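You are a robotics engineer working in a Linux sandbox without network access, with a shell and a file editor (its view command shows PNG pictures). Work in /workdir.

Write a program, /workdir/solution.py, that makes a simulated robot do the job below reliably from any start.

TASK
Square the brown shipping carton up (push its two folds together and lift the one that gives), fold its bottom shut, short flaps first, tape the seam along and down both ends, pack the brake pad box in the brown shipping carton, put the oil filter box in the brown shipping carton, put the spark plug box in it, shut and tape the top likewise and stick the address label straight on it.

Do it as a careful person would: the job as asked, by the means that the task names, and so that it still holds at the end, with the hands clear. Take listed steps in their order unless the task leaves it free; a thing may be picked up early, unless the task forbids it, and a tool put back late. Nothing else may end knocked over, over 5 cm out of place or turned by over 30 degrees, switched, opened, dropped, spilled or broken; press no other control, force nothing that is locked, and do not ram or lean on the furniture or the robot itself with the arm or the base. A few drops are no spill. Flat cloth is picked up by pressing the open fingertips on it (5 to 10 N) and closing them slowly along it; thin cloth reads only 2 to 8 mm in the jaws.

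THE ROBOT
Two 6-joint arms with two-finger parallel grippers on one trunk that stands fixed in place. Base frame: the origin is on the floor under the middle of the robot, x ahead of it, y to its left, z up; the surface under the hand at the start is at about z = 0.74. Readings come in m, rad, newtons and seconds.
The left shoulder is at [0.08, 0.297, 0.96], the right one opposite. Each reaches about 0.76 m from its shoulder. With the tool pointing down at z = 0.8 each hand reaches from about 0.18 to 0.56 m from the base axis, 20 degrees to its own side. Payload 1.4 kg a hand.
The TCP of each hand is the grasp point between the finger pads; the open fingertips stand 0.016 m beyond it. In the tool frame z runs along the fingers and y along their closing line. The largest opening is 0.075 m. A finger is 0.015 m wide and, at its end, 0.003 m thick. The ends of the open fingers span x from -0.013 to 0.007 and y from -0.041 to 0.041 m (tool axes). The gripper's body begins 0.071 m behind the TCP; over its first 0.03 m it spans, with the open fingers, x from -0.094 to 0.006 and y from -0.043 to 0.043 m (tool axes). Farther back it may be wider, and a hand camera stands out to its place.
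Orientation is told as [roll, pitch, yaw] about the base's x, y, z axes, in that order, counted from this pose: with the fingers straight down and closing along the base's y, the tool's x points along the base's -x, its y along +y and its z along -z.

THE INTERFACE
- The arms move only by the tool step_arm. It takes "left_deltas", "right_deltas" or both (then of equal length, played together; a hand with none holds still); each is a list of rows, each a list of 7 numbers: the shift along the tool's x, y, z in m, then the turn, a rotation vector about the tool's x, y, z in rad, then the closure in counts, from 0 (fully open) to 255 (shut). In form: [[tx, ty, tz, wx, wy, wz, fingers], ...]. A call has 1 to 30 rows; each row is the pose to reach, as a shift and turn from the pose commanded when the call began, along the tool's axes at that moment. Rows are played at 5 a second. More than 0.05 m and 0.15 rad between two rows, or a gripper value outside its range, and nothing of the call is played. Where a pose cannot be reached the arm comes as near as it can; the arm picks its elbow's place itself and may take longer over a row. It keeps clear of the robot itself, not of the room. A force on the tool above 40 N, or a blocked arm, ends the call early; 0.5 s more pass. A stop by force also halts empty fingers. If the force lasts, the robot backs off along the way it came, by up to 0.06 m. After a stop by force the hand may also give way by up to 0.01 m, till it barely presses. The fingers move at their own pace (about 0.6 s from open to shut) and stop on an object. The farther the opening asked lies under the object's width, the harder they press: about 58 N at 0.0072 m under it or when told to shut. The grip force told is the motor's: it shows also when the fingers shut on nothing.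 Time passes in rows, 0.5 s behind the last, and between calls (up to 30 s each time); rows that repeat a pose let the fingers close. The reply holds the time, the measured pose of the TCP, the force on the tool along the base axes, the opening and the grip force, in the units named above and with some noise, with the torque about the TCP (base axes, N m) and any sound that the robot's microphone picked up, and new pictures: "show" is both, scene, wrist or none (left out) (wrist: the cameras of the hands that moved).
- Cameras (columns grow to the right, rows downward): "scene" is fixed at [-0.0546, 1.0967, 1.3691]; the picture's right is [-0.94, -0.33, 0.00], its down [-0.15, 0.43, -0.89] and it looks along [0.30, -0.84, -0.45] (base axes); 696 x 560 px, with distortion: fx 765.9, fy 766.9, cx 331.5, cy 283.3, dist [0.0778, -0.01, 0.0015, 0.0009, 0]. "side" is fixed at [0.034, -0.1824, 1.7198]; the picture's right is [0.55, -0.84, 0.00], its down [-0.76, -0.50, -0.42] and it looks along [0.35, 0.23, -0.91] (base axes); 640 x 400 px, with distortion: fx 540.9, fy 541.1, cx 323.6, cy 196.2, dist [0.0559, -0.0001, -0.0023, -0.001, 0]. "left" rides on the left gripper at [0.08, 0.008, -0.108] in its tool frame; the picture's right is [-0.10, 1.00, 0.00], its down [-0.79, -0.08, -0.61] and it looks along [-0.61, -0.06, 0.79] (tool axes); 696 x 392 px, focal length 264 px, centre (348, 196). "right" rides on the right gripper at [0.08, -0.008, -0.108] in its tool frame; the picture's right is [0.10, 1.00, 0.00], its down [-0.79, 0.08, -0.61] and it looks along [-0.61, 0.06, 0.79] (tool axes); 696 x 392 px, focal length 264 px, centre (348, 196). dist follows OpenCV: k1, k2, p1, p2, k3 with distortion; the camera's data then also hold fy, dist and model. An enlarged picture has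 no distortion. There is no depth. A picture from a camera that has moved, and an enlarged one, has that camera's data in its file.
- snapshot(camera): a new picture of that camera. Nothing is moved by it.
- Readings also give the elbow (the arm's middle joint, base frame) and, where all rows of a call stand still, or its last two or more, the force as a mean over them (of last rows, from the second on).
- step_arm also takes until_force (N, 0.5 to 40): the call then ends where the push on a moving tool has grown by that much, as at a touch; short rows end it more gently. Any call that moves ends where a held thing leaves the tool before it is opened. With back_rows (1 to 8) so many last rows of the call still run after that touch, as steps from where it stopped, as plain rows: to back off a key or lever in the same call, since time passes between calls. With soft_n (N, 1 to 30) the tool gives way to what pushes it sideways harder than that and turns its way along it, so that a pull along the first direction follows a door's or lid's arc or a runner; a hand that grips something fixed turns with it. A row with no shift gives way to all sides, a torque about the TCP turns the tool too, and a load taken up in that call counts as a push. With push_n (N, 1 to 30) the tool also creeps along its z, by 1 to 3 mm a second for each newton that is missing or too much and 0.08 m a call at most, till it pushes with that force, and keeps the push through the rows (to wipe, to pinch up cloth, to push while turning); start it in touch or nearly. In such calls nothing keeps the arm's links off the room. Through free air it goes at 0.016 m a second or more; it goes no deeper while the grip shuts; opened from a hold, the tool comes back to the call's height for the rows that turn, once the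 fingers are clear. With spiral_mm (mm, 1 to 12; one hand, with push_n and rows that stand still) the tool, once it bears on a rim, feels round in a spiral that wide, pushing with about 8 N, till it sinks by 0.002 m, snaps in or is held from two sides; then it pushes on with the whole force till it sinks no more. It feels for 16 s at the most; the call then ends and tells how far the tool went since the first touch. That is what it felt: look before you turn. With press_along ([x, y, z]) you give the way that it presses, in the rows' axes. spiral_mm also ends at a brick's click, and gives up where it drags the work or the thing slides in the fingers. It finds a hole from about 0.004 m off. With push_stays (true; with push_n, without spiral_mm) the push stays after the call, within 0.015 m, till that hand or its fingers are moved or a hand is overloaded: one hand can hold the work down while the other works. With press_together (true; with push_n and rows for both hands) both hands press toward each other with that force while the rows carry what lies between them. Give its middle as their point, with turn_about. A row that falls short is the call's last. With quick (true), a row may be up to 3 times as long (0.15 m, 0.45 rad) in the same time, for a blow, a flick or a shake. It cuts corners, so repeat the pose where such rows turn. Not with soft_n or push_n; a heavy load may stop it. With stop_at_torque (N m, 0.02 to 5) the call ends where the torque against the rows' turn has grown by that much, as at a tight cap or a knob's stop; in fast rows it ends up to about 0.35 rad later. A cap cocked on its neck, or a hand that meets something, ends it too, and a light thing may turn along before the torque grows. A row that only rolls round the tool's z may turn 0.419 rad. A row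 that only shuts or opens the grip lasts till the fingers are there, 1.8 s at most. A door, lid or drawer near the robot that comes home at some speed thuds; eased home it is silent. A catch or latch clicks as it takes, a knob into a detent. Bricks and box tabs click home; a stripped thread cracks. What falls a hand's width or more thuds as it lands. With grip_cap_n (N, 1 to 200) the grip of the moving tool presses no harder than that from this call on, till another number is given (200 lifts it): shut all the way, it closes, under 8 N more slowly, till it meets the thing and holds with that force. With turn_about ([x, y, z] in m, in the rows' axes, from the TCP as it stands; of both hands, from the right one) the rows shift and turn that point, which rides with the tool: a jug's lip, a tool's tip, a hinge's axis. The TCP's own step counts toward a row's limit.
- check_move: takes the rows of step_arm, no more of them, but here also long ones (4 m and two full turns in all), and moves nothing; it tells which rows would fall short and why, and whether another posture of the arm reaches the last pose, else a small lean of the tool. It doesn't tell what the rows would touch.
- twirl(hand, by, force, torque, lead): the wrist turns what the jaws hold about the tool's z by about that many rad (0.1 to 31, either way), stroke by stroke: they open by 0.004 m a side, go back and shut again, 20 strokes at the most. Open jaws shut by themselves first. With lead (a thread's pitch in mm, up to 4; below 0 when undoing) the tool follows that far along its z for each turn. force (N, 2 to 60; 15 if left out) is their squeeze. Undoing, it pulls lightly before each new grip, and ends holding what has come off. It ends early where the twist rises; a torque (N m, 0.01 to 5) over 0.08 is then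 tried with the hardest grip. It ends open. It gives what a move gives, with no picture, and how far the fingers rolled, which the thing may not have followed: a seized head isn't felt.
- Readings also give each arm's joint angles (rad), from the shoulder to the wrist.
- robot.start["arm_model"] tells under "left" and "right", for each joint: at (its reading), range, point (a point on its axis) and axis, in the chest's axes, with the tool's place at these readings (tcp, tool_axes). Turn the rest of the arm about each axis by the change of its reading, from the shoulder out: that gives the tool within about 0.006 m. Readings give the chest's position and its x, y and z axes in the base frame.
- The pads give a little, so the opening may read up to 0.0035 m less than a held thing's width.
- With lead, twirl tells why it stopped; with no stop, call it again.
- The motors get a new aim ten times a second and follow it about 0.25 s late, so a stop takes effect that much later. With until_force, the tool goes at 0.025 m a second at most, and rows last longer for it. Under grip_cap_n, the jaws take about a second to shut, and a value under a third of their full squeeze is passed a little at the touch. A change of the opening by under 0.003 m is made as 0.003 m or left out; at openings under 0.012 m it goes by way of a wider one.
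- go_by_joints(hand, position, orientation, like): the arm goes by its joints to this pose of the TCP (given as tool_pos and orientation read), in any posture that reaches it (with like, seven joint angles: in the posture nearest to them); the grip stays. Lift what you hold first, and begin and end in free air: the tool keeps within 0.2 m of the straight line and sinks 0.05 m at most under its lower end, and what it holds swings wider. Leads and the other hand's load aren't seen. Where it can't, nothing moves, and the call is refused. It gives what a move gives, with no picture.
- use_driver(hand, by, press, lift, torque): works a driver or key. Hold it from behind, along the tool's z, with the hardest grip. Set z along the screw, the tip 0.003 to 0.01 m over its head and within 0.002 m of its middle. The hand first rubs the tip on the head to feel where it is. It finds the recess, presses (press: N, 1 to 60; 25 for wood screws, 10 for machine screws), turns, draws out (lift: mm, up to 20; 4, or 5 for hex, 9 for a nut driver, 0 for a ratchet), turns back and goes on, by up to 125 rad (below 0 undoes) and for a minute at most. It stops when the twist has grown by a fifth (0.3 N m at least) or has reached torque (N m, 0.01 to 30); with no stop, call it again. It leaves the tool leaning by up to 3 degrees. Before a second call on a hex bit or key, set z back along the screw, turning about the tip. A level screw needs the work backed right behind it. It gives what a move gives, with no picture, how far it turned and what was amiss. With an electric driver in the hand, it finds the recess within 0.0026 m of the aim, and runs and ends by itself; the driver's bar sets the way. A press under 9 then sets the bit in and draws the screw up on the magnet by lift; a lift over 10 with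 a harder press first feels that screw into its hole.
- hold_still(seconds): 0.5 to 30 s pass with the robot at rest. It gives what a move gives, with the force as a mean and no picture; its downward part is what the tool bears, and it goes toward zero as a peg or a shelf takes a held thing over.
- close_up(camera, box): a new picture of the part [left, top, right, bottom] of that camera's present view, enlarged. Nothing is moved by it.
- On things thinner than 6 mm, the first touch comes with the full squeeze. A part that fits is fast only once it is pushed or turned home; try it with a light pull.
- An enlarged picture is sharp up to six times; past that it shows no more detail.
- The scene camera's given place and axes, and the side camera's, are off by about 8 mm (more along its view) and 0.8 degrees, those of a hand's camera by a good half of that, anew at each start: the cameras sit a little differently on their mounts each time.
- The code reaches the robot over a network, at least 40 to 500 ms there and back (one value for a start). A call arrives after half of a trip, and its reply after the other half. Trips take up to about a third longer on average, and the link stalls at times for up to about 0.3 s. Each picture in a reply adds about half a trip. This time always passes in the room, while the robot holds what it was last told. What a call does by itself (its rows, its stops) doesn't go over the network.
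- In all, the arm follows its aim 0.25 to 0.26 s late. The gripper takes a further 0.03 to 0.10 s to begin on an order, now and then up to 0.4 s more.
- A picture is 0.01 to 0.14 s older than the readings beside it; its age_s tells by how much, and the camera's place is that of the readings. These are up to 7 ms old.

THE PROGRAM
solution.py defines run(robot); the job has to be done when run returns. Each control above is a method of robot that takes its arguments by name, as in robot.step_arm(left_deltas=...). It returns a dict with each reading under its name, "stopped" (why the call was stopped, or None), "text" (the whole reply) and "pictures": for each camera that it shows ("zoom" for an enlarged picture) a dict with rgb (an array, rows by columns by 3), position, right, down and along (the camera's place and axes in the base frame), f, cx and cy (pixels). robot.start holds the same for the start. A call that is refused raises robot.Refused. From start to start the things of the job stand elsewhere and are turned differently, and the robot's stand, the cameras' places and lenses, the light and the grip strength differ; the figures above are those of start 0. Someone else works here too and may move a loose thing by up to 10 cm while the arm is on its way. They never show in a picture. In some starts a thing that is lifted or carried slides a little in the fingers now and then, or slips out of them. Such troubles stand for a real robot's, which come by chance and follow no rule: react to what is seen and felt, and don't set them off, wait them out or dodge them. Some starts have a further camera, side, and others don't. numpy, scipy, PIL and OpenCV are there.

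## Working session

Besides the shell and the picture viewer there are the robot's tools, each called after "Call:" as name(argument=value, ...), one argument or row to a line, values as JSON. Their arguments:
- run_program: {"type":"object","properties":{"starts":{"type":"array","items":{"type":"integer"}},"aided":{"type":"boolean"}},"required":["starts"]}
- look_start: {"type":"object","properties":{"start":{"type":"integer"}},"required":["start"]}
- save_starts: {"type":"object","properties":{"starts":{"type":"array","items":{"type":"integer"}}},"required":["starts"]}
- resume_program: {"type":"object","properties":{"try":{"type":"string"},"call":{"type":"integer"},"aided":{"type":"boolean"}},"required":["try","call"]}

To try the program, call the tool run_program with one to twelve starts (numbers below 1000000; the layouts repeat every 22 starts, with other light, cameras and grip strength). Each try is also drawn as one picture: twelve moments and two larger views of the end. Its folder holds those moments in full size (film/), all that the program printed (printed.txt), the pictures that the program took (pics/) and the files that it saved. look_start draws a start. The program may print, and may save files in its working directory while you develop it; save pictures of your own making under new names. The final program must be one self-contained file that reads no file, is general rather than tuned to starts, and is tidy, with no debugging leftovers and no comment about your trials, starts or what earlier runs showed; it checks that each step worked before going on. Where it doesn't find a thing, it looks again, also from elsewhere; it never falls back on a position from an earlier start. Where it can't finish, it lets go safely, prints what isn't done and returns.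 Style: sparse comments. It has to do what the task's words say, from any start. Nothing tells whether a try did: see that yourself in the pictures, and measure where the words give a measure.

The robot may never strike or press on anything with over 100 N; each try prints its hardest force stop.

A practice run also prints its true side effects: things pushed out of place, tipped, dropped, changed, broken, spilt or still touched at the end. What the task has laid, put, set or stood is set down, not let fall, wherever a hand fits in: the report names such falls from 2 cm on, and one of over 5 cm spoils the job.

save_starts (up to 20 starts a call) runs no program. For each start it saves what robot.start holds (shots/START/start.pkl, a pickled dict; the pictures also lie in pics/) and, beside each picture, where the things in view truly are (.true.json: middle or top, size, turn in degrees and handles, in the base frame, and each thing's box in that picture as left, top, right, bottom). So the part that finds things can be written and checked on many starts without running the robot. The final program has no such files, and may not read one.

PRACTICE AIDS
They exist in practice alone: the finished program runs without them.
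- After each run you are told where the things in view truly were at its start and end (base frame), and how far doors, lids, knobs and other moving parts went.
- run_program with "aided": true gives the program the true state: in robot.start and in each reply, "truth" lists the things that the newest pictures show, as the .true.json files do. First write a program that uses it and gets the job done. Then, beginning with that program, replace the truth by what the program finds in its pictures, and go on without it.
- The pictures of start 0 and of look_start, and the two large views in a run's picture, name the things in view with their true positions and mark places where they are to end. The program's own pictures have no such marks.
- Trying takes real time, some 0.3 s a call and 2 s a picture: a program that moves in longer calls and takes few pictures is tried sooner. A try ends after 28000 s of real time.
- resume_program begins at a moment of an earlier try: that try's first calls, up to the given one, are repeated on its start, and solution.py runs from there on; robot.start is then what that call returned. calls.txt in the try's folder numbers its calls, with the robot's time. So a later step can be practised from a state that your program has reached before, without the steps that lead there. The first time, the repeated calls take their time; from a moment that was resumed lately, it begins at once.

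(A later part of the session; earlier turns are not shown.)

```bash
cd /workdir; cat src/g_job.py
```

```text
# ---------------------------------------------------------------- the job

class Job:
    def __init__(self, robot):
        self.body = Body(robot)
        self.carton = None

    def note_carton(self):
        self.body.boxes.update({"carton " + name: box for name, box in self.carton.panels().items()})

    def floor_frame(self):
        """The frame on the table under the middle of the lying carton's front wall."""
        carton = self.carton
        middle = apply(carton.T, sum(carton.corners()[:2]) / 2)
        return pose((*middle[:2], TABLE), rz(azimuth(carton.T[:3, 1]) - math.pi / 2))

    @staticmethod
    def on_fold(B, angle):
        """The right hand with its fingertips on the fold between the right and back walls, at this wall angle."""
        R = rx(rad(np.interp(deg(angle), (0, 90, 150), (28, 35, 15)))) @ down(0, rad(15))
        return B @ tip_at(vec(0, -LENGTH / 2 - WIDTH * math.cos(angle), BOARD + WIDTH * math.sin(angle)), R, TIP + (0, 0.003, 0))

    def bend(self, B, start, end, along, backstop=False, speed=0.07):
        """Carries the fold along its arc, bearing on the right wall toward its hinge."""
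        wall = B[:3, :3] @ vec(0, -math.cos(end), math.sin(end))
        across = B[:3, :3] @ vec(0, math.sin(end), math.cos(end))
        push = {"right": -along * wall + (3.5 * min(1.0, end) if end > start else 0) * across}
        if backstop:
            push["left"] = -0.8 * (push["right"] @ B[:3, 1]) * B[:3, 1] - 3 * UP
        angles = np.linspace(start, end, 2 + int(abs(end - start) / 0.15))[1:]
        return self.body.move(right=[self.on_fold(B, a) for a in angles], push=push, speed=speed)

    def open_carton(self):
        body, B = self.body, self.floor_frame()
        y = B[:3, 1]
        stop = B @ tip_at(vec(0, LENGTH / 2 + 0.014, 0), rx(rad(-28)) @ down(0, rad(15)))
        beside = shifted(self.on_fold(B, rad(2)), -0.016 * y)
        body.go(shifted(stop, 0.035 * UP), shifted(beside, 0.03 * UP), grip=dict.fromkeys(SIDES, SHUT))
        body.move(shifted(stop, 0.018 * UP), shifted(beside, 0.01 * UP), speed=0.05)
        for side in SIDES:
            body.touch(side, -0.03 * UP)
        lift = body.right.tip[2] + 0.0058 - apply(beside, TIP)[2]
        B = shifted(B, (apply(inv(B), body.left.tip)[1] - 0.003 - LENGTH / 2) * y + lift * UP)
        hook = self.on_fold(B, rad(2))
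        body.move(right=[shifted(beside, lift * UP), shifted(hook, -0.002 * y)], push={"left": -3 * UP}, speed=0.03)
        body.move(right=shifted(hook, -0.007 * y), speed=0.03, hold=1)
        self.check('before settle')
        body.settle("right", tolerance=0.0012, along=UP, tries=5)
        self.check('settled')
        self.bend(B, rad(2), rad(2), 10, True)
        self.check('squeeze')
        angle = rad(2)
        for end, along, speed in ((8, 26, 0.02), (25, 15, 0.04), (60, 12, 0.07), (90, 9, 0.07)):
            self.bend(B, angle, rad(end), along, True, speed)
            angle = rad(end)
            self.check(f'arc {end}')
        body.move(left=[shifted(stop, 0.02 * y + 0.02 * UP), shifted(stop, 0.17 * y + 0.16 * UP)], push={"left": np.zeros(3)}, speed=0.2)
        return B

    def overbend(self, B, to):
        body = self.body
        self.bend(B, rad(90), rad(115), 8)
        self.check('115')
        self.bend(B, rad(115), to, 4)
        body.move(right=body.right.aim, hold=2)
        self.check('bent')
        self.bend(B, to, rad(90), 2, speed=0.1)
        self.check('back')
        body.move(right=shifted(body.right.aim, 0.04 * UP - 0.02 * B[:3, 1]), push={"right": np.zeros(3)})
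        self.check('free')

    def level_frame(self):
        """The frame in the carton's middle with y toward its left wall and z up."""
        T = self.carton.T
        return pose(T[:3, 3], rz(azimuth(T[:3, 1]) - math.pi / 2))

    def carry(self, frames):
        """Pinches the carton's end walls and takes its level frame through the given poses."""
        body, L = self.body, frames[0]

        def hand(side, lean, pitch, off=0.0):
            R = ry(-rad(pitch)) @ rx(-SIGN[side] * rad(lean)) @ DOWN_POSE
            return tip_at(vec(0, SIGN[side] * (LENGTH / 2 + BOARD + 0.003 + off), 0), R)
        options = [(lean, pitch) for lean in (38, 45, 52) for pitch in (55, 45, 65, 35, 75, 25, 15)]
        chosen = {side: body.best(side, options, lambda o: [F @ hand(side, *o, 0.01) for F in frames], ignore=("carton",), width=0)
                  for side in SIDES}
        print(chosen)
        extra = dict.fromkeys(SIDES, 0.0)
        hands = lambda Fs, off=0.0: {side: [F @ hand(side, *chosen[side][0], off + extra[side]) for F in Fs] for side in SIDES}
        squeeze = lambda F: {side: -SIGN[side] * 8 * F[:3, 1] for side in SIDES}
        body.go(**{side: T[0] for side, T in hands([L], 0.025).items()}, grip=dict.fromkeys(SIDES, SHUT))
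        body.move(**hands([L], -0.002), speed=0.04)
        body.move(**hands([L]), push=squeeze(L), rows=3, hold=1)
        self.check('pinched')
        over = sum(SIGN[side] * (arm.tip - apply(arm.aim, TIP)) @ L[:3, 1] for side, arm in body.arm.items())
        extra = dict.fromkeys(SIDES, over / 2)
        print('over', over)
        body.move(**hands([L]))
        body.move(**hands(frames[1:-1]), push=squeeze(frames[-1]), speed=0.1)
        self.check('turned')
        body.move(**hands(frames[-1:]), speed=0.05, hold=1)
        self.check('down')
        body.move(**hands(frames[-1:], 0.002), push=dict.fromkeys(SIDES, np.zeros(3)), rows=3)
        body.move(**hands(frames[-1:], 0.03), speed=0.08)
        self.check('released')
        self.carton.T = frames[-1] @ inv(L) @ self.carton.T
        self.note_carton()

    def turn(self, spot, height):
        """Turns the carton's near side up and sets it down with its middle at this height."""
        L = self.level_frame()
        goal, top = shifted(spot, height * UP), TABLE + 0.17
        frames = [L, pose((*L[:2, 3], top - 0.02), L[:3, :3] @ ry(rad(8)))]
        frames += [pose((*blend(L, goal, t)[:2, 3], top), blend(L, goal, t)[:3, :3] @ ry(rad(90 * t))) for t in (0.25, 0.5, 0.75, 1)]
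        self.carry(frames + [goal @ pose(R=ry(rad(90)))])

    def place(self, spot):
        L = self.level_frame()
        goal = pose((*spot[:2, 3], L[2, 3]), spot[:3, :3])
        self.carry([L] + [shifted(blend(L, goal, t), 0.018 * UP) for t in (0, 0.5, 1)] + [goal])

    def fold_flap(self, side, long, wait):
        """One hand folds the upright flap on its side while the other bears against the opposite wall."""
        body, L, mate = self.body, self.level_frame(), OTHER[side]
        out = SIGN[side] * (vec(1, 0, 0) if long else vec(0, 1, 0))
        half = ((WIDTH if long else LENGTH) + BOARD) / 2
        hinge = half * out + HINGE["front" if long else "left"] * UP
        facing = lambda a: out * math.cos(a) + UP * math.sin(a)

        def on_flap(a, R, off=0.0):
            radius = np.interp(deg(a), (50, 90), (0.063, 0.053))
            return L @ tip_at(hinge + radius * facing(a + math.pi / 2) + (0.004 + off) * facing(a), R)

        def on_wall(R, off=0.0):
            return L @ tip_at(0.034 * UP - (half + 0.004 + off) * out, R)

        def leaning(away):
            return [rot(rad(lean) * np.cross(UP, away)) @ down(rad(yaw), rad(pitch))
                    for yaw in (0, -90, -110, -130) for lean in (20, 0, 35) for pitch in (15, 40, 55)]
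        arc = np.radians([0, 45, 90])
        R, m = body.best(side, leaning(out), lambda R: [on_flap(a, R, 0.028) for a in arc[:1]], width=0,
                         also=lambda R: body.merit(side, [on_flap(a, R) for a in arc], ("carton",), 0))
        Rb, mb = body.best(mate, leaning(-out), lambda R: [on_wall(R, 0.028)], width=0,
                           also=lambda R: body.merit(mate, [on_wall(R)], ("carton",), 0))
        print(side, R[:, 2], m, Rb[:, 2], mb)
        body.go(**{side: on_flap(0, R, 0.022), mate: on_wall(Rb, 0.022)}, grip=dict.fromkeys(SIDES, SHUT))
        body.move(**{side: on_flap(0, R), mate: on_wall(Rb)}, speed=0.05)
        angle, force = 0.0, 7.0 if long else 5.0
        for _ in range(12):
            aim = min(math.pi / 2, angle + rad(20))
            push = -force * L[:3, :3] @ facing(max(aim, rad(25)))
            body.move(**{side: on_flap(aim, R)}, push={side: push, mate: -push * (1, 1, 0)}, speed=0.06, hold=1, rows=2)
            give = (apply(inv(L), body.arm[mate].tip) @ out + half + 0.004) * out
            tip = apply(inv(L), body.arm[side].tip) - give - hinge
            angle = math.atan2(-tip @ out, tip[2]) + 0.004 / np.linalg.norm(tip)
            force = np.clip(force + 10 * (aim - angle - 0.03), 3, 14)
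            self.check(f'fold {deg(angle):.0f} f={force:.1f} r={np.linalg.norm(tip):.3f} give={give @ out:.3f}')
            if angle > rad(80):
                break
        body.move(**{side: on_flap(math.pi / 2, R, -0.003)}, push={side: -(force + 1) * UP, mate: np.zeros(3)}, hold=5 * wait)
        self.check('pressed')
        body.move(**{side: [on_flap(rad(a), R, 0.004) for a in (65, 45, 25)], mate: [on_wall(Rb, 0.022)]}, push={side: np.zeros(3)})
        self.check('back')

    def hold_flaps(self, along=0.07, force=12):
        body, L = self.body, self.level_frame()
        T = L @ tip_at(vec(0, along, HINGE["front"] + BOARD), down(rad(-90), rad(38)))
        body.go(left=shifted(T, 0.06 * UP), grip={"left": OPEN})
        body.move(left=shifted(T, 0.035 * UP), speed=0.05)
        body.move(left=T, push={"left": -10 * UP}, speed=0.04, hold=1)
        self.check('down')
        body.move(push={"left": -force * UP}, grip={"left": 0.034}, rows=3, hold=2)
        self.check('held')

    def seize_gun(self, G, H):
        body = self.body
        body.boxes.update(gun_boxes(G))
        body.go(right=shifted(G @ H, 0.06 * UP), grip={"right": 0.06})
        body.move(right=shifted(G @ H, 0.008 * UP), speed=0.08)
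        body.settle("right")
        body.move(right=G @ H, speed=0.04)
        print('width', body.grip("right", SHUT))
        for name in gun_boxes(G):
            del body.boxes[name]
        body.right.carried = np.c_[apply(inv(H), GUN_BALLS[:, :3]), GUN_BALLS[:, 3]]
        body.right.weight, body.right.weight_at = GUN_WEIGHT, apply(inv(H), (0.12, 0.015, 0.029))

    def lay_gun(self, G, H):
        body = self.body
        body.move(right=shifted(G @ H, 0.002 * UP), speed=0.04, hold=1)
        body.right.weight, body.right.carried = 0.0, np.zeros((0, 4))
        body.move(right=G @ H, hold=1)
        body.grip("right", 0.06)
        body.move(right=shifted(G @ H, 0.07 * UP))
        body.boxes.update(gun_boxes(G))

    def swing_gun(self, G, angle):
        body = self.body
        frames = [turned(G, apply(G, ROLL), t * angle * UP) for t in (0, 0.5, 1)]
        options = [pose((0.03, 0, 0.024), down(0, rad(p))) for p in (30, 15, 45, 0)]
        H, merit = body.best("right", options, lambda H: [shifted(F @ H, z * UP) for F in frames for z in (0, 0.07)], ignore=("gun", "table"))
        print('swing', merit)
        self.seize_gun(G, H)
        body.move(right=[shifted(F @ H, 0.025 * UP) for F in frames], speed=0.08)
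        self.lay_gun(frames[-1], H)
        return frames[-1]

    def gun_pose(self, L, along, height, tilt, across=0.0):
        """The gun upright over the seam, with its roller here and its handle leaning ahead by the tilt."""
        R = axes(vec(-1, 0, 0), x=vec(0, -math.sin(tilt), -math.cos(tilt)))
        return L @ pose(vec(across, along, HINGE["front"] + BOARD + height), R) @ pose(-ROLLER)

    def on_short_flap(self, L, side, angle, pitch, radius=0.055):
        s = SIGN[side]
        roll = np.interp(deg(angle), (0, 100, 140), (20, 20, 3))
        inward, outward = vec(0, -s * math.sin(angle), math.cos(angle)), vec(0, s * math.cos(angle), math.sin(angle))
        point = vec(-0.026, s * (LENGTH + BOARD) / 2, HINGE[side]) + radius * inward + (BOARD / 2 + 0.002) * outward
        return L @ tip_at(point, rx(-s * rad(roll)) @ down(0, pitch * np.interp(deg(angle), (0, 90, 130), (1, 1, 0))))

    def fold_short(self, to):
        body, L = self.body, self.level_frame()
        pitch = rad(15)
        arc = lambda a, b: {side: [self.on_short_flap(L, side, t, pitch) for t in np.linspace(a, b, 2 + int(abs(b - a) / 0.25))] for side in SIDES}
        body.go(**{side: self.on_short_flap(L, side, rad(-20), pitch) for side in SIDES}, grip=dict.fromkeys(SIDES, SHUT))
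        for angle in to:
            body.move(**arc(rad(-10) if angle == to[0] else rad(20), angle), speed=0.07, hold=2)
            self.check(f'folded {deg(angle):.0f}')
            body.move(**arc(angle, rad(20)), speed=0.12, hold=1)
            self.check('back')

    def slide_flat(self, target):
        """Drags the flat carton under both hands' fingertips until its floor frame is the target."""
        body, B = self.body, self.floor_frame()
        spots = {"left": vec(0, 0.06, 0.011), "right": vec(0, -0.17, 0.011)}
        tips, pulls = {}, {}
        for side, spot in spots.items():
            ends = apply(B, spot), apply(target, spot)
            options = [down(yaw, pitch) for pitch in (0.2, 0.5, 0) for yaw in (0, 0.4, -0.4)]
            R, _ = body.best(side, options, lambda R: [tip_at(p + 0.03 * UP, R) for p in ends], ignore=("carton",), width=0)
            tips[side], pulls[side] = tip_at(ends[0], R), ends[1] - ends[0]
        body.go(*(shifted(tips[side], 0.025 * UP) for side in SIDES), grip=dict.fromkeys(SIDES, SHUT))
        for side in SIDES:
            body.touch(side, -0.04 * UP)
        rest = {side: body.arm[side].aim for side in SIDES}
        body.move(push={side: -3 * UP + 2.5 * unit(pulls[side]) for side in SIDES})
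        body.move(*(shifted(rest[side], pulls[side]) for side in SIDES), speed=0.08, hold=1)
        self.check('dragged')
        body.move(*(shifted(body.arm[side].aim, 0.05 * UP) for side in SIDES), push=dict.fromkeys(SIDES, np.zeros(3)))

    def grasps(self, name):
        """Tool poses in a box's own frame that take it across its width."""
        size = GOODS[name]
        turns = range(4) if size[0] == size[1] else (0, 2)
        return [pose((0, 0, 0.012 - size[2] / 2), down(k * math.pi / 2, rad(pitch))) @ pose(-TIP)
                for pitch in (0, 15, -15, 30, 45) for k in turns]

    def shift_box(self, name, places):
        """Moves a box to the first of the places that a hand can serve well."""
        body = self.body
        T, half = body.boxes.pop(name)
        lifted = lambda P: [P, shifted(P, 0.06 * UP)]
        options = [(body.merit(side, lifted(T @ H), ("table",)), side, H) for side in SIDES for H in self.grasps(name)]
        options = sorted((o for o in options if o[0] > 0.1), key=lambda o: -round(o[0], 1))[:6]
        plans = [(min(merit, body.merit(side, lifted(P @ H), ("table",)), 0.6) - 0.01 * k, side, H, P)
                 for merit, side, H in options for k, place in enumerate(places)
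                 for P in (pose((*place, T[2, 3]), rz(a) @ T[:3, :3]) for a in (0, 0.6, -0.6, 1.2, -1.2))]
        merit, side, H, P = max(plans, key=lambda plan: plan[0])
        print(name, merit, side, P[:3, 3])
        body.boxes[name] = T, half
        body.go(**{side: shifted(T @ H, 0.06 * UP)}, grip={side: OPEN})
        del body.boxes[name]
        body.move(**{side: T @ H}, speed=0.08, hold=1)
        print('width', body.grip(side, SHUT, 12))
        body.move(**{side: shifted(T @ H, 0.08 * UP)})
        body.arm[side].carried = np.array([(*apply(inv(H), (x, 0, 0)), half[1] * 1.2) for x in (half[1] - half[0], half[0] - half[1])])
        body.go(**{side: shifted(P @ H, 0.05 * UP)})
        body.move(**{side: shifted(P @ H, 0.012 * UP)}, speed=0.08)
        body.touch(side, -0.025 * UP)
        body.grip(side, OPEN)
        body.arm[side].carried = np.zeros((0, 4))
        body.move(**{side: shifted(P @ H, 0.08 * UP)})
        body.boxes[name] = P, half

    def make_room(self):
        body, B = self.body, self.floor_frame()
        x = max(0.38, min(B[0, 3] + 0.02, 0.5))
        feeder = body.boxes.get("feeder")
        y = 0.02 if feeder is None or feeder[0][0, 3] > x + 0.2 else max(0.02, feeder[0][1, 3] + 0.06 + 0.255 + 0.1)
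        target = pose((x, y, TABLE))
        zones = [(blend(B, target, t) @ pose((0, -0.075, 0)), vec(0.137, 0.19, 1)) for t in (0.3, 0.6, 1)]
        zones.append((target @ pose((0, 0.1, 0)), vec(0.137, 0.09, 1)))
        for name in GOODS:
            T, half = body.boxes[name]
            outline = apply(T, half * np.array(list(itertools.product((-1, 0, 1), (-1, 1), (0,)))))
            if min(box_distance(outline, zone).min() for zone in zones) < 0:
                grid = np.array([(px, py, TABLE) for px in np.arange(x - 0.04, 0.66, 0.03) for py in np.arange(0.1, y + 0.33, 0.03)])
                clear = np.min([box_distance(grid, zone) for zone in zones]
                               + [box_distance(grid, body.boxes[other]) - 0.03 for other in GOODS if other != name], 0)
                grid = grid[clear > np.linalg.norm(half[:2]) + 0.005]
                self.shift_box(name, grid[np.argsort(np.linalg.norm(grid[:, :2] - (0.42, 0.3), axis=1))][:8, :2])
        if (np.array(gap(B, target)) > (0.015, 0.08)).any():
            self.slide_flat(target)
        print('target', target[:3, 3])
```

```bash
cd /workdir; for f in dev/hooks.py dev/b.sh dev/x3.py dev/x5.py dev/x9.py dev/fake.py dev/lg.py dev/lib.py dev/vl.py dev/v4.py dev/v5.py dev/v7.py dev/dv.py; do echo "#### $f"; cat $f; done
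```

```text
#### dev/hooks.py


import base64, pickle, re, time
np.set_printoptions(precision=4, suppress=True, linewidth=200)
LOG = []
TRUTH = {}
SEEN = {}
COUNT = [0]
_call = Body.call
def note_truth(r):
    if r.get('truth') is not None:
        SEEN.clear(); SEEN.update({t['name'].replace('brown shipping carton ', ''): t for t in r['truth']}); TRUTH.update(SEEN)
def call(self, name, **kw):
    t = time.time()
    r = _call(self, name, **kw)
    COUNT[0] += 1; note_truth(r)
    LOG.append(dict(n=COUNT[0], name=name, kw=kw, r={k: v for k, v in r.items() if k != 'pictures'}, real=time.time() - t,
                    pics={k: {a: b for a, b in p.items() if a != 'rgb'} for k, p in (r.get('pictures') or {}).items()}, aim={s: a.aim.copy() for s, a in self.arm.items()}))
    if r.get('stopped') and 'as much as was asked' not in r['stopped']: print('  STOP', COUNT[0], r['stopped'][:90])
    for x in r['text'].split('\n'):
        if not re.match(r'(clock|taken|hardest|stops so|left_|right_|chest|stopped|\w+ joints allow|[\d.]+ times|$)', x): print('  msg', COUNT[0], x[:170])
    return r
Body.call = call
def mark(job, tag):
    robot, job.body.robot = job.body.robot, None
    pickle.dump(dict(n=COUNT[0], job=plain(job), truth=TRUTH), open(f'state_{tag}.pkl', 'wb')); job.body.robot = robot
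    print('MARK', tag, COUNT[0], 't', next((l['r']['clock'] for l in LOG[::-1] if 'clock' in l['r']), 0))
def plain(o):
    if type(o).__module__ == Body.__module__ and not isinstance(o, type): return {'@': type(o).__name__, 'v': {k: plain(v) for k, v in vars(o).items() if k not in ('left', 'right') and not (k == 'body' and type(o).__name__ != 'Job')}}
    if isinstance(o, dict): return {k: plain(v) for k, v in o.items()}
    if isinstance(o, list): return [plain(v) for v in o]
    return o
def unplain(d):
    if isinstance(d, dict) and '@' in d:
        o = object.__new__(globals()[d['@']]); vars(o).update({k: unplain(v) for k, v in d['v'].items()}); return o
    if isinstance(d, dict): return {k: unplain(v) for k, v in d.items()}
    if isinstance(d, list): return [unplain(v) for v in d]
    return d
def begin(robot):
    job = Job(robot)
    if 'STATE' in globals():
        import zlib
        d = pickle.loads(zlib.decompress(base64.b64decode(STATE))); COUNT[0] = d['n']; TRUTH.update(d['truth'])
        old = unplain(d['job'])
        for s in SIDES: vars(job.body.arm[s]).update(vars(old.body.arm[s]))
        job.body.boxes = old.body.boxes
        for k, v in vars(old).items():
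            if k == 'eyes': vars(job.eyes).update(vars(v))
            elif k != 'body': setattr(job, k, v)
    note_truth(robot.start)
    return job
def save(): pickle.dump(LOG, open('log.pkl', 'wb'))
def true_carton(T=None, guess=None):
    T = SEEN if T is None else T
    angle = next((rad(T[k]['now']) if k != 'back wall' else math.pi - rad(T[k]['now']) for k in ('left wall', 'right wall', 'back wall') if k in T), guess.angle if guess else rad(2))
    c = Carton(np.eye(4), angle, guess.flaps if guess else None)
    for w, e in c.flaps:
        if f'{w} {e} flap' in T: c.flaps[w, e] = rad(T[f'{w} {e} flap']['now'])
    A, B = [], []
    for k, (P, _) in c.panels().items():
        n = 'brown shipping carton' if k == 'front' else k + (' flap' if ' ' in k else ' wall')
        if n in T and (k != 'front' or T[n]['size'][2] < 0.01): A.append(P[:3, 3]); B.append(T[n]['centre'])
    if len(A) < 3: return guess
    A, B = np.array(A), np.array(B)
    R = Rotation.align_vectors(B - B.mean(0), A - A.mean(0))[0].as_matrix()
    c.T = pose(B.mean(0) - R @ A.mean(0), R); c.res = np.abs(apply(c.T, A) - B).max()
    return c
def brief(job, tag=''):
    c = true_carton(guess=job.carton); b = job.body
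    fl = ' '.join(f'{w[0]}{e[0]}={deg(a):.0f}' for (w, e), a in c.flaps.items() if abs(a) > 0.04)
    k = int(np.argmax(np.abs(c.T[2, :3])))
    print(f"#{COUNT[0]} {tag}: th={deg(c.angle):.0f} {fl} c={c.T[:3,3].round(3)} yaw={deg(azimuth(c.T[:3,1]))-90:.0f} turn={deg(math.atan2(-c.T[2,0],c.T[2,2])):.0f} tilt={deg(math.asin(c.T[2,1])):.0f} FL={b.left.force.round().astype(int)} FR={b.right.force.round().astype(int)}")
def err(arm): return f"e={np.round(1000*(arm.pose[:3,3]-arm.aim[:3,3]),1)} dq={np.round(np.degrees(arm.q-arm.aim_q),1)} F={arm.force} w={arm.width}"
def zoom(job, cam, pt, size):
    b = job.body
    p = b.robot.start['pictures'].get(cam) if cam in ('scene', 'side') else None
    if p is None: p = b.call('snapshot', camera=cam)['pictures'][cam]
    d = pt - p['position']; z = d @ p['along']; u = p['cx'] + p['f'] * (d @ p['right']) / z; v = p['cy'] + p['f'] * (d @ p['down']) / z
    w = size * p['f'] / z; h = w * p['rgb'].shape[0] / p['rgb'].shape[1]
    try: b.call('close_up', camera=cam, box=[int(max(0, u - w)), int(max(0, v - h)), int(min(p['rgb'].shape[1], u + w)), int(min(p['rgb'].shape[0], v + h))])
    except b.robot.Refused as e: print(e)
def check(job, tag):
    brief(job, tag + ' ' + ' '.join(f"{s[0]}e={np.round(1000*(a.pose[:3,3]-a.aim[:3,3])).astype(int)}" for s, a in job.body.arm.items()))
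Job.check = check
def true_pose(t, z=None): return pose((*t['centre'][:2], TABLE if z is None else z), rz(rad(t['yaw'])))
def sense(job, *cams):
    for c in cams: job.body.call('snapshot', camera=c)
    job.carton = true_carton(guess=job.carton); job.note_carton()
    B = job.body.boxes
    for n, size in GOODS.items():
        if n in TRUTH: B[n] = (true_pose(TRUTH[n], TRUTH[n]['centre'][2]), size / 2)
    if 'label feeder' in TRUTH: B.update(feeder_boxes(true_pose(TRUTH['label feeder']) @ pose(R=rz(math.pi / 2))))
    elif 'address label' in TRUTH: B.update(feeder_boxes(true_pose(TRUTH['address label']) @ pose(R=rz(math.pi / 2)) @ pose((0.026, 0, 0))))
    if 'red tape gun' in SEEN and SEEN['red tape gun']['centre'][2] < 0.775:
        g = SEEN['red tape gun']; job.gun = pose((*g['handles'][0][:2], TABLE), rz(rad(g['yaw']))); B.update(gun_boxes(job.gun))
def true_gun(guess):
    g = TRUTH['red tape gun']; h = vec(*g['handles'][0])
    a, b = unit(guess[:3, :3] @ vec(0.094, 0.0175, 0)), unit(g['centre'] - h)
    R = rot(np.cross(a, b)) @ guess[:3, :3]
    return pose(h - R @ vec(0, 0, 0.029), R)
def gun_report(job, tag):
    b = job.body; L = pose(true_carton(guess=job.carton).T[:3, 3], job.level_frame()[:3, :3]); G = b.right.pose @ inv(job.H)
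    at = lambda G: (apply(inv(L), apply(G, ROLLER)) - (0, 0, 0.0543)).round(3)
    brief(job, f"{tag} aim={at(b.right.aim @ inv(job.H))} read={at(G)} true={at(true_gun(G))}")
#### dev/b.sh
#!/bin/sh
# usage: dev/b.sh experiment.py [state.pkl]
cd /workdir
cat src/[a-y]_*.py dev/hooks.py > solution.py
if [ -n "$2" ]; then python3 -c "import sys,zlib,base64;print('STATE=%r'%base64.b64encode(zlib.compress(open('$2','rb').read())).decode())" >> solution.py; fi
cat $1 >> solution.py
python3 -c "import solution"
#### dev/x3.py
def run(robot):
    job = begin(robot); body = job.body
    try:
        for s in SIDES: body.home(s)
        sense(job, 'scene', 'right')
        job.make_room()
        sense(job, 'scene'); job.check('placed'); mark(job, 'placed')
        B = job.open_carton()
        job.overbend(B, rad(146))
        sense(job, 'scene'); mark(job, 'bent')
        if abs(job.carton.angle - rad(90)) > rad(15): return
        job.turn(pose((max(0.38, job.carton.T[0, 3]), 0.02, TABLE)), 0.127)
        sense(job, 'scene'); mark(job, 'turned')
        job.fold_short([rad(90), rad(120), rad(140)])
        sense(job, 'scene'); mark(job, 'short')
    finally: save()
#### dev/x5.py
def run(robot):
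    job = begin(robot); body = job.body
    try:
        for side in SIDES:
            job.fold_flap(side, True, 3); sense(job, 'scene')
        sense(job, 'scene'); mark(job, 'long')
        if min(job.carton.flaps[w, 'bottom'] for w in ('front', 'back')) < rad(35): return
        body.go(pose((0.33, 0.27, 1.0), down(-0.3, 0.3)), pose((0.38, -0.48, 0.95), down(-0.6, 0.1)), grip=dict.fromkeys(SIDES, OPEN))
        sense(job, 'right')
        G = job.gun
        options = [(rad(a), pose((0.03, 0, 0.024), down(math.pi, -rad(p)))) for a in range(0, 60, 5) for p in (20, 10, 30)]
        (a, H), merit = body.best('right', options, lambda o: [shifted(turned(G, apply(G, ROLL), o[0] * UP) @ o[1], z * UP) for z in (0, 0.07)], ignore=('gun', 'table'))
        G2 = job.swing_gun(G, a)
        sense(job, 'right'); mark(job, 'swung')
        job.seize_gun(job.gun, H); job.H = H
        body.move(right=shifted(job.gun @ H, 0.12 * UP), hold=1)
        sense(job, 'scene'); mark(job, 'lifted')
        job.hold_flaps()
        sense(job, 'scene'); mark(job, 'held')
        L = job.level_frame()
        body.go(right=job.gun_pose(L, -0.16, -0.045, 0) @ H)
        sense(job, 'scene', 'side', 'left'); print(err(body.right), TRUTH['red tape gun']); mark(job, 'ready')
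    finally: save()
#### dev/x9.py
def run(robot):
    job = begin(robot); body = job.body
    try:
        H = pose((0.035, 0, 0.024), down(math.pi, -rad(10)))
        job.hold_flaps()
        L = job.level_frame()
        for _ in range(3):
            job.seize_gun(job.gun, H); job.H = H
            if body.move(right=shifted(job.gun @ H, 0.10 * UP), speed=0.07, hold=1) and body.right.width > 0.015: break
            body.right.weight, body.right.carried = 0.0, np.zeros((0, 4)); sense(job, 'right')
        body.go(right=job.gun_pose(L, -0.16, -0.04, 0) @ H)
        sense(job, 'right', 'scene'); L = job.level_frame(); gun_report(job, 'ready')
        job.H = H = inv(true_gun(body.right.pose @ inv(H))) @ body.right.pose
        print('H', H, deg(math.asin(H[2, 0])))
        body.right.push_at = apply(inv(H), ROLLER)
        body.move(right=job.gun_pose(L, -0.135, -0.045, 0) @ H); body.settle('right'); gun_report(job, 'near'); mark(job, 'ready')
        s = L[:3, 1]; off = np.zeros(3)
        def to(u, h, phi, fs, fz, cam=None):
            p = vec(0, u, h) + off
            body.move(right=job.gun_pose(L, p[1], p[2], rad(phi), p[0]) @ H, push={'right': fs * s - fz * UP}, speed=0.04, hold=1, rows=2); gun_report(job, f'{u:.3f} {h}')
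            now = apply(inv(L) @ body.right.pose @ inv(H), ROLLER) - (0, 0, 0.0543)
            off[0] -= 0.7 * now[0]
            if cam: zoom(job, cam, apply(L, (0, u, 0.05)), 0.13)
        to(-0.119, -0.045, 0, 0, 0)
        to(-0.119, -0.045, 0, 3, 0)
        to(-0.119, -0.02, 0, 2.5, -1)
        to(-0.119, 0.005, 3, 2, -1)
        to(-0.117, 0.018, 5, 1.5, -0.5)
        to(-0.098, 0.016, 10, 1, 0)
        to(-0.095, 0.012, 12, 1, 4)
        to(-0.07, 0.012, 15, 1, 6)
        to(-0.04, 0.012, 15, 1, 8)
        to(-0.01, 0.012, 15, 1, 9, 'scene')
        job.off = off; mark(job, 'half')
        body.move(left=shifted(body.left.aim, 0.03 * UP), push={'left': np.zeros(3)}, speed=0.04); job.check('left up')
        body.move(left=shifted(body.left.aim, 0.05 * UP + 0.06 * s + 0.04 * L[:3, 0]))
        body.go(left=pose((0.33, 0.6, 0.98), down(0.7, 0.3)))
        job.check('left away'); zoom(job, 'scene', apply(L, (0, 0, 0.05)), 0.16); mark(job, 'alone')
        for u, phi in ((0.02, 22), (0.05, 30), (0.08, 38), (0.10, 44)): to(u, 0.012, phi, 1, 7)
        zoom(job, 'scene', apply(L, (0, 0, 0.05)), 0.16); job.off = off; mark(job, 'end')
        to(0.108, 0.012, 45, 1, 1)
        to(0.125, 0.006, 45, 0.5, 0)
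        to(0.125, -0.015, 45, 0, 0.5)
        to(0.122, -0.035, 45, -0.5, 1)
        to(0.122, -0.05, 45, -0.5, 1, 'scene')
        job.off = off; mark(job, 'down')
        for phi in (35, 25, 15, 5): to(0.122 + 0.0269 * max(0, math.sin(rad(32 - phi))), -0.05, phi, -0.5, 1)
        zoom(job, 'scene', apply(L, (0, 0.1, 0.03)), 0.16)
        to(0.17, -0.05, 5, 0, 0, 'scene')
    finally: save()
#### dev/fake.py
"""Offline stand-in: arms follow their aims exactly."""
from lib import *
import lib, time
exec(open('/workdir/dev/hooks.py').read())
CLOCK=[0.0]
def fake_call(self, name, **kw):
    COUNT[0]+=1
    n=max([len(kw.get(s+'_deltas',[])) for s in SIDES]); CLOCK[0]+=n/5+0.8
    for a in self.arm.values():
        a.pose=a.aim.copy(); a.q=a.aim_q.copy(); a.width=max(a.opening,0.022 if 'grip_cap_n' in kw else 0)
        if solve(a.side,a.aim)[1]<0: print('  !! unreachable',a.side,a.aim[:3,3],round(solve(a.side,a.aim)[1],2))
    return {'stopped':None}
Body.call=fake_call
def fake_touch(self, side, way, force=7):
    self.move(**{side: shifted(self.arm[side].aim, 0.55*way)}); return True
Body.touch=fake_touch
Job.check=lambda job,tag:None
def resume(path):
    d=pickle.load(open(path,'rb')); job=unplain(d['job']); b=job.body; b.left,b.right=b.arm['left'],b.arm['right']; TRUTH.update(d['truth']); return job
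#### dev/lg.py
import sys
from lib import *
L=pickle.load(open(sys.argv[1]+'/log.pkl','rb')); a,b=int(sys.argv[2]),int(sys.argv[3]); what=sys.argv[4:] or ['left','right']
for l in L:
    if a<=l['n']<=b:
        r=l['r']; o=f"{l['n']} {l['name'][:4]} t={r.get('clock')} n={max(len(l['kw'].get(s+'_deltas',[])) for s in SIDES)}"
        for s in SIDES:
            if s in what and s+'_tool_pos' in r:
                R=Rotation.from_euler("xyz", r[s+"_orientation"]).as_matrix()@DOWN_POSE; T=pose(r[s+'_tool_pos'],R)
                o+=f" | {s[0]} tip={apply(T,TIP).round(3)} e={np.round(1000*(T[:3,3]-l['aim'][s][:3,3])).astype(int)} F={np.round(r[s+'_wrist_force']).astype(int)} w={r[s+'_grip_width']}"
        for t in r.get('truth') or []:
            if any(w in t['name'] for w in what if w not in SIDES) and 'flap' not in t['name'] and 'wall' not in t['name'] and 'inside' not in t['name']: o+=f" | {t['name'][:9]} {t['centre']} y{t['yaw']} t{t.get('tilt')} {t.get('handles','')}"
        print(o, (r.get('stopped') or '')[:60])
#### dev/lib.py
import sys,glob,pickle,json,os
_src=''.join(open(f).read() for f in sorted(glob.glob('/workdir/src/[a-y]_*.py')))
open('/tmp/_lib_src.py','w').write(_src)
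exec(compile(_src,'/tmp/_lib_src.py','exec'))
np.set_printoptions(precision=4,suppress=True,linewidth=200)
def start(s): return pickle.load(open(f'/workdir/shots/{s}/start.pkl','rb'))
def truth(s):
    T={}
    for p in glob.glob(f'/workdir/shots/{s}/pics/*.true.json'):
        for t in json.load(open(p))['things']: T[t['name'].replace('brown shipping carton ','')]=t
    return T
class R0:
    start=start(0)
#### dev/vl.py
from lib import *
import dv
from PIL import Image
def cam_pose(p): 
    R=Rotation.from_matrix(np.column_stack([p['right'],p['down'],p['along']])).as_matrix(); return pose(p['position'],R)
def draw(view,things,reach=4,scale=1):
    im=cv2.resize(np.clip(view.rgb,0,255).astype('u1'),None,fx=scale,fy=scale); parts=[p for t in things for p in t.parts()]
    part,points,normal,pix,conf=view.match(parts,reach); at=view.project(points)[0]
    P=lambda p:tuple(np.round((p+0.5)*scale-0.5).astype(int).tolist())
    for a,b,c in zip(at,pix,conf):
        if c>0: cv2.line(im,P(a),P(b),(255,255,0),1)
        cv2.circle(im,P(a),1,(0,255,0) if c>0 and np.linalg.norm(a-b)<2 else (255,0,255),-1)
    return im
def sheet(ims,cols,w,out='/tmp/m.png'):
    ims=[cv2.resize(i,(w,int(i.shape[0]*w/i.shape[1])),interpolation=cv2.INTER_AREA) for i in ims]; rows=[]
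    for k in range(0,len(ims),cols):
        h=max(i.shape[0] for i in ims[k:k+cols]); r=np.zeros((h,w*cols,3),'u1')
        for j,i in enumerate(ims[k:k+cols]): r[:i.shape[0],j*w:(j+1)*w]=i
        rows.append(r)
    Image.fromarray(np.vstack(rows)).save(out)
PAL=np.array([(230,220,160),(150,90,40),(255,140,0),(255,0,0),(0,0,255),(255,255,0),(0,0,0),(255,255,255),(60,60,80)])
def classes(view): return np.clip(view.likeness(view.image)@PAL,0,255).astype('u1')
#### dev/v4.py
from vl import *
run='/workdir/runs/005_start21'
L=pickle.load(open(run+'/log.pkl','rb')); T=truth(21)
print(L[3].keys())
for l in L:
    for t in l['r'].get('truth') or []: T[t['name'].replace('brown shipping carton ','')]=t
exec(open('/workdir/dev/hooks.py').read())
c=true_carton(T); P=c.panels()
carton=Thing([0],1,[block(h,'card') for _,h in P.values()],lambda p:[F for F,_ in P.values()])
xy=lambda n,d=0:(*T[n]['centre'][:2],rad(T[n]['yaw']+d))
goods=[goods_model(n,xy(n)) for n in GOODS]
feeder=feeder_model(xy('label feeder',90)); g=T['red tape gun']; gun=gun_model((*g['handles'][0][:2],rad(g['yaw'])))
lf=xy('leaflet',90); leaf=leaflet_model((lf[0]-0.0965,lf[1]-0.005,lf[2])); table=table_model((0.24,-0.06,lf[2]))
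things=[carton,*goods,feeder,gun,leaf,table]
files=sorted(glob.glob(run+'/pics/*.png')); views=[]; info=[]
reads=[start(21)]+[l['r'] for l in L if 'left_tool_pos' in l['r']]
for f in files:
    p=dv.load(f); cam=f.split('_')[-1][:-4]; C=cam_pose(p)
    def tp(r,s): return pose(r[s+'_tool_pos'],Rotation.from_euler("xyz", r[s+"_orientation"]).as_matrix()@DOWN_POSE)
    r=reads[0] if cam not in SIDES else min(reads,key=lambda r:np.linalg.norm(apply(tp(r,cam),(0.08,0.008*SIGN[cam],-0.108))-C[:3,3]))
    b=[arm_balls(s,np.delete(r[s+'_joint angles'],2),hand_balls(0.075),True) for s in SIDES]
    balls=(np.vstack([x[0][0] for x in b]),np.concatenate([x[1] for x in b]))
    u=Unknown(np.zeros(6),[0.012]*3+[0.06]*3 if cam in SIDES else [0.008]*3+[0.015]*3)
    v=View(p,[u],lambda p,C=C:pose(C[:3,3]+p[:3],rot(p[3:])@C[:3,:3]),balls); views.append(v); info.append((cam,r,C,tp(r,cam) if cam in SIDES else None))
t=time.time()
for v in views: fit([v],[carton,*goods,feeder],v.unknowns,(40,25,12,6))
print(time.time()-t)
fit(views,things,[table,leaf],(40,25,12,6))
fit(views,things,[v.unknowns[0] for v in views]+[table,leaf,gun,feeder],(6,4,3))
print(table.value,leaf.value,lf,gun.value-gun.mean,feeder.value-feeder.mean)
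for v,(cam,r,C,Tt) in zip(views,info):
    u=v.unknowns[0]; s=''
    if Tt is not None: s=f"tcp {1000*(apply(v.T@inv(C),Tt[:3,3])-Tt[:3,3]).round(4)} rot(tool) {np.degrees(Tt[:3,:3].T@u.value[3:]).round(1)} q {np.degrees(np.delete(r[cam+'_joint angles'],2)).round()}"
    print(cam,(1000*u.value[:3]).round(1),np.degrees(u.value[3:]).round(1),s)
pickle.dump([(i,v.T,v.unknowns[0].covariance) for i,v in zip(info,views)],open('/tmp/cams21.pkl','wb'))
sheet([draw(v,things) for v in views[1:7]],2,780)
#### dev/v5.py
from lib import *
from scipy.optimize import least_squares
D=pickle.load(open('/tmp/cams21.pkl','rb'))
for side in SIDES:
    S=[(np.delete(r[cam+'_joint angles'],2),C,Tt,T,cov) for (cam,r,C,Tt),T,cov in D if cam==side]
    print(side,'mount',np.mean([inv(Tt)@C for q,C,Tt,T,cov in S],0)[:3].round(4), 'fk err',np.abs([tool(side,q)[:3,3]-Tt[:3,3] for q,C,Tt,T,cov in S]).max())
    def res(p,pri=True):
        out=[]
        for q,C,Tt,T,cov in S:
            M=inv(tool(side,q))@C
            E=tool(side,q+p[:6])@nudge(p[6:12])@M
            out.append(np.r_[T[:3,3]-E[:3,3],rotvec(T[:3,:3]@E[:3,:3].T)])
        out=np.array(out)
        if not pri: return out
        W=[np.linalg.cholesky(np.linalg.inv(cov+np.diag([0.001**2]*3+[0.003**2]*3))).T for *_,cov in S]
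        return np.r_[np.concatenate([w@o for w,o in zip(W,out)]),p[:6]/0.04,p[6:9]/0.004,p[9:]/0.01]
    r=least_squares(res,np.zeros(12),loss='soft_l1'); p=r.x
    print('offs',np.degrees(p[:6]).round(2),'mount',(1000*p[6:9]).round(1),np.degrees(p[9:]).round(2))
    o=res(p,False); print(np.c_[1000*o[:,:3],np.degrees(o[:,3:]),[1000*np.sqrt(np.trace(c[-1][:3,:3])) for c in S],[1000*(tool(side,c[0]+p[:6])[:3,3]-tool(side,c[0])[:3,3]) for c in S]].round(1))
#### dev/v7.py
from vl import *
ims=[];M=[]
for s in range(22):
    st=start(s)
    for side in SIDES:
        p=st['pictures'][side]; Tt=pose(st[side+'_tool_pos'],Rotation.from_euler("xyz", st[side+"_orientation"]).as_matrix()@DOWN_POSE)
        m=inv(Tt)@cam_pose(p); im=p['rgb'].astype('f4')
        if side=='right': im=im[:,::-1]
        M.append(np.r_[m[:3,3]*(1,SIGN[side],1),p['f'],st[side+'_grip_width']]); ims.append(im)
M=np.array(M); print(M.mean(0),M.std(0),m)
a=np.mean(ims,0); C=pose((0.08,0.008,-0.108),axes(vec(-0.61,-0.06,0.79),x=vec(-0.1,1,0)))
def mk(im):
    im=cv2.resize(np.clip((im[130:,140:600]/255)**0.6*255,0,255).astype('u1'),None,fx=1.7,fy=1.7)
    for y in (0.0375,-0.0375):
        for x in (0.007,-0.013):
            for z in (0.016,0,-0.02,-0.04,-0.06):
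                l=apply(inv(C),(x,y,z)); u=l[:2]/l[2]*264+(348,196); cv2.circle(im,tuple(((u-(140,130))*1.7).astype(int).tolist()),2,(255,0,0) if x>0 else (0,0,255),-1)
    return im
sheet([mk(a),mk(ims[0]),mk(ims[7]),mk(ims[42])],2,782)
#### dev/dv.py
import json,os,pickle,sys,glob
sys.path.insert(0,'/workdir/dev')
from kin import *
from PIL import Image
from mont import mont
np.set_printoptions(precision=4,suppress=True,linewidth=200)
def start(s): return pickle.load(open(f'/workdir/shots/{s}/start.pkl','rb'))
def truth(s):
    T={}
    for p in glob.glob(f'/workdir/shots/{s}/pics/*.true.json'):
        for t in json.load(open(p))['things']: T[t['name'].replace('brown shipping carton ','')]=t
    return T
def load(path):
    d=json.load(open(path[:-4]+'.json'))
    d={k:(np.array(v) if isinstance(v,list) else v) for k,v in d.items()}
    d['rgb']=np.array(Image.open(path).convert('RGB'));return d
def proj(p,X):
    d=np.asarray(X,float)-p['position'];z=d@p['along'];x=d@p['right']/z;y=d@p['down']/z
    if 'dist' in p:
        k1,k2,p1,p2,k3=p['dist'];r=x*x+y*y;f=1+k1*r+k2*r*r+k3*r**3
        x,y=x*f+2*p1*x*y+p2*(r+2*x*x),y*f+p1*(r+2*y*y)+2*p2*x*y
    return np.stack([p['cx']+p['f']*x,p['cy']+p.get('fy',p['f'])*y],-1),z
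def ortho(p,z=0.74,x=(0.1,1.0),y=(-0.85,0.75),res=0.002):
    X,Y=np.meshgrid(np.arange(x[1],x[0],-res),np.arange(y[1],y[0],-res),indexing='ij')
    uv,d=proj(p,np.stack([X,Y,np.full_like(X,z)],-1));uv[d<0.02]=-5
    return cv2.remap(p['rgb'],uv[...,0].astype('f4'),uv[...,1].astype('f4'),cv2.INTER_LINEAR)
def flat_frame(T):
    if 'brown shipping carton' in T:
        t=T['brown shipping carton'];return pose((*t['centre'][:2],0.74),rz(rad(t['yaw']+90)))
    t=T['back wall'];c=vec(*t['centre']);d=c-t['pivot'];R=rz(math.atan2(d[1],d[0])-math.pi/2)
    return pose((*(c-R@vec(0,-0.149,0))[:2],0.74),R)
```

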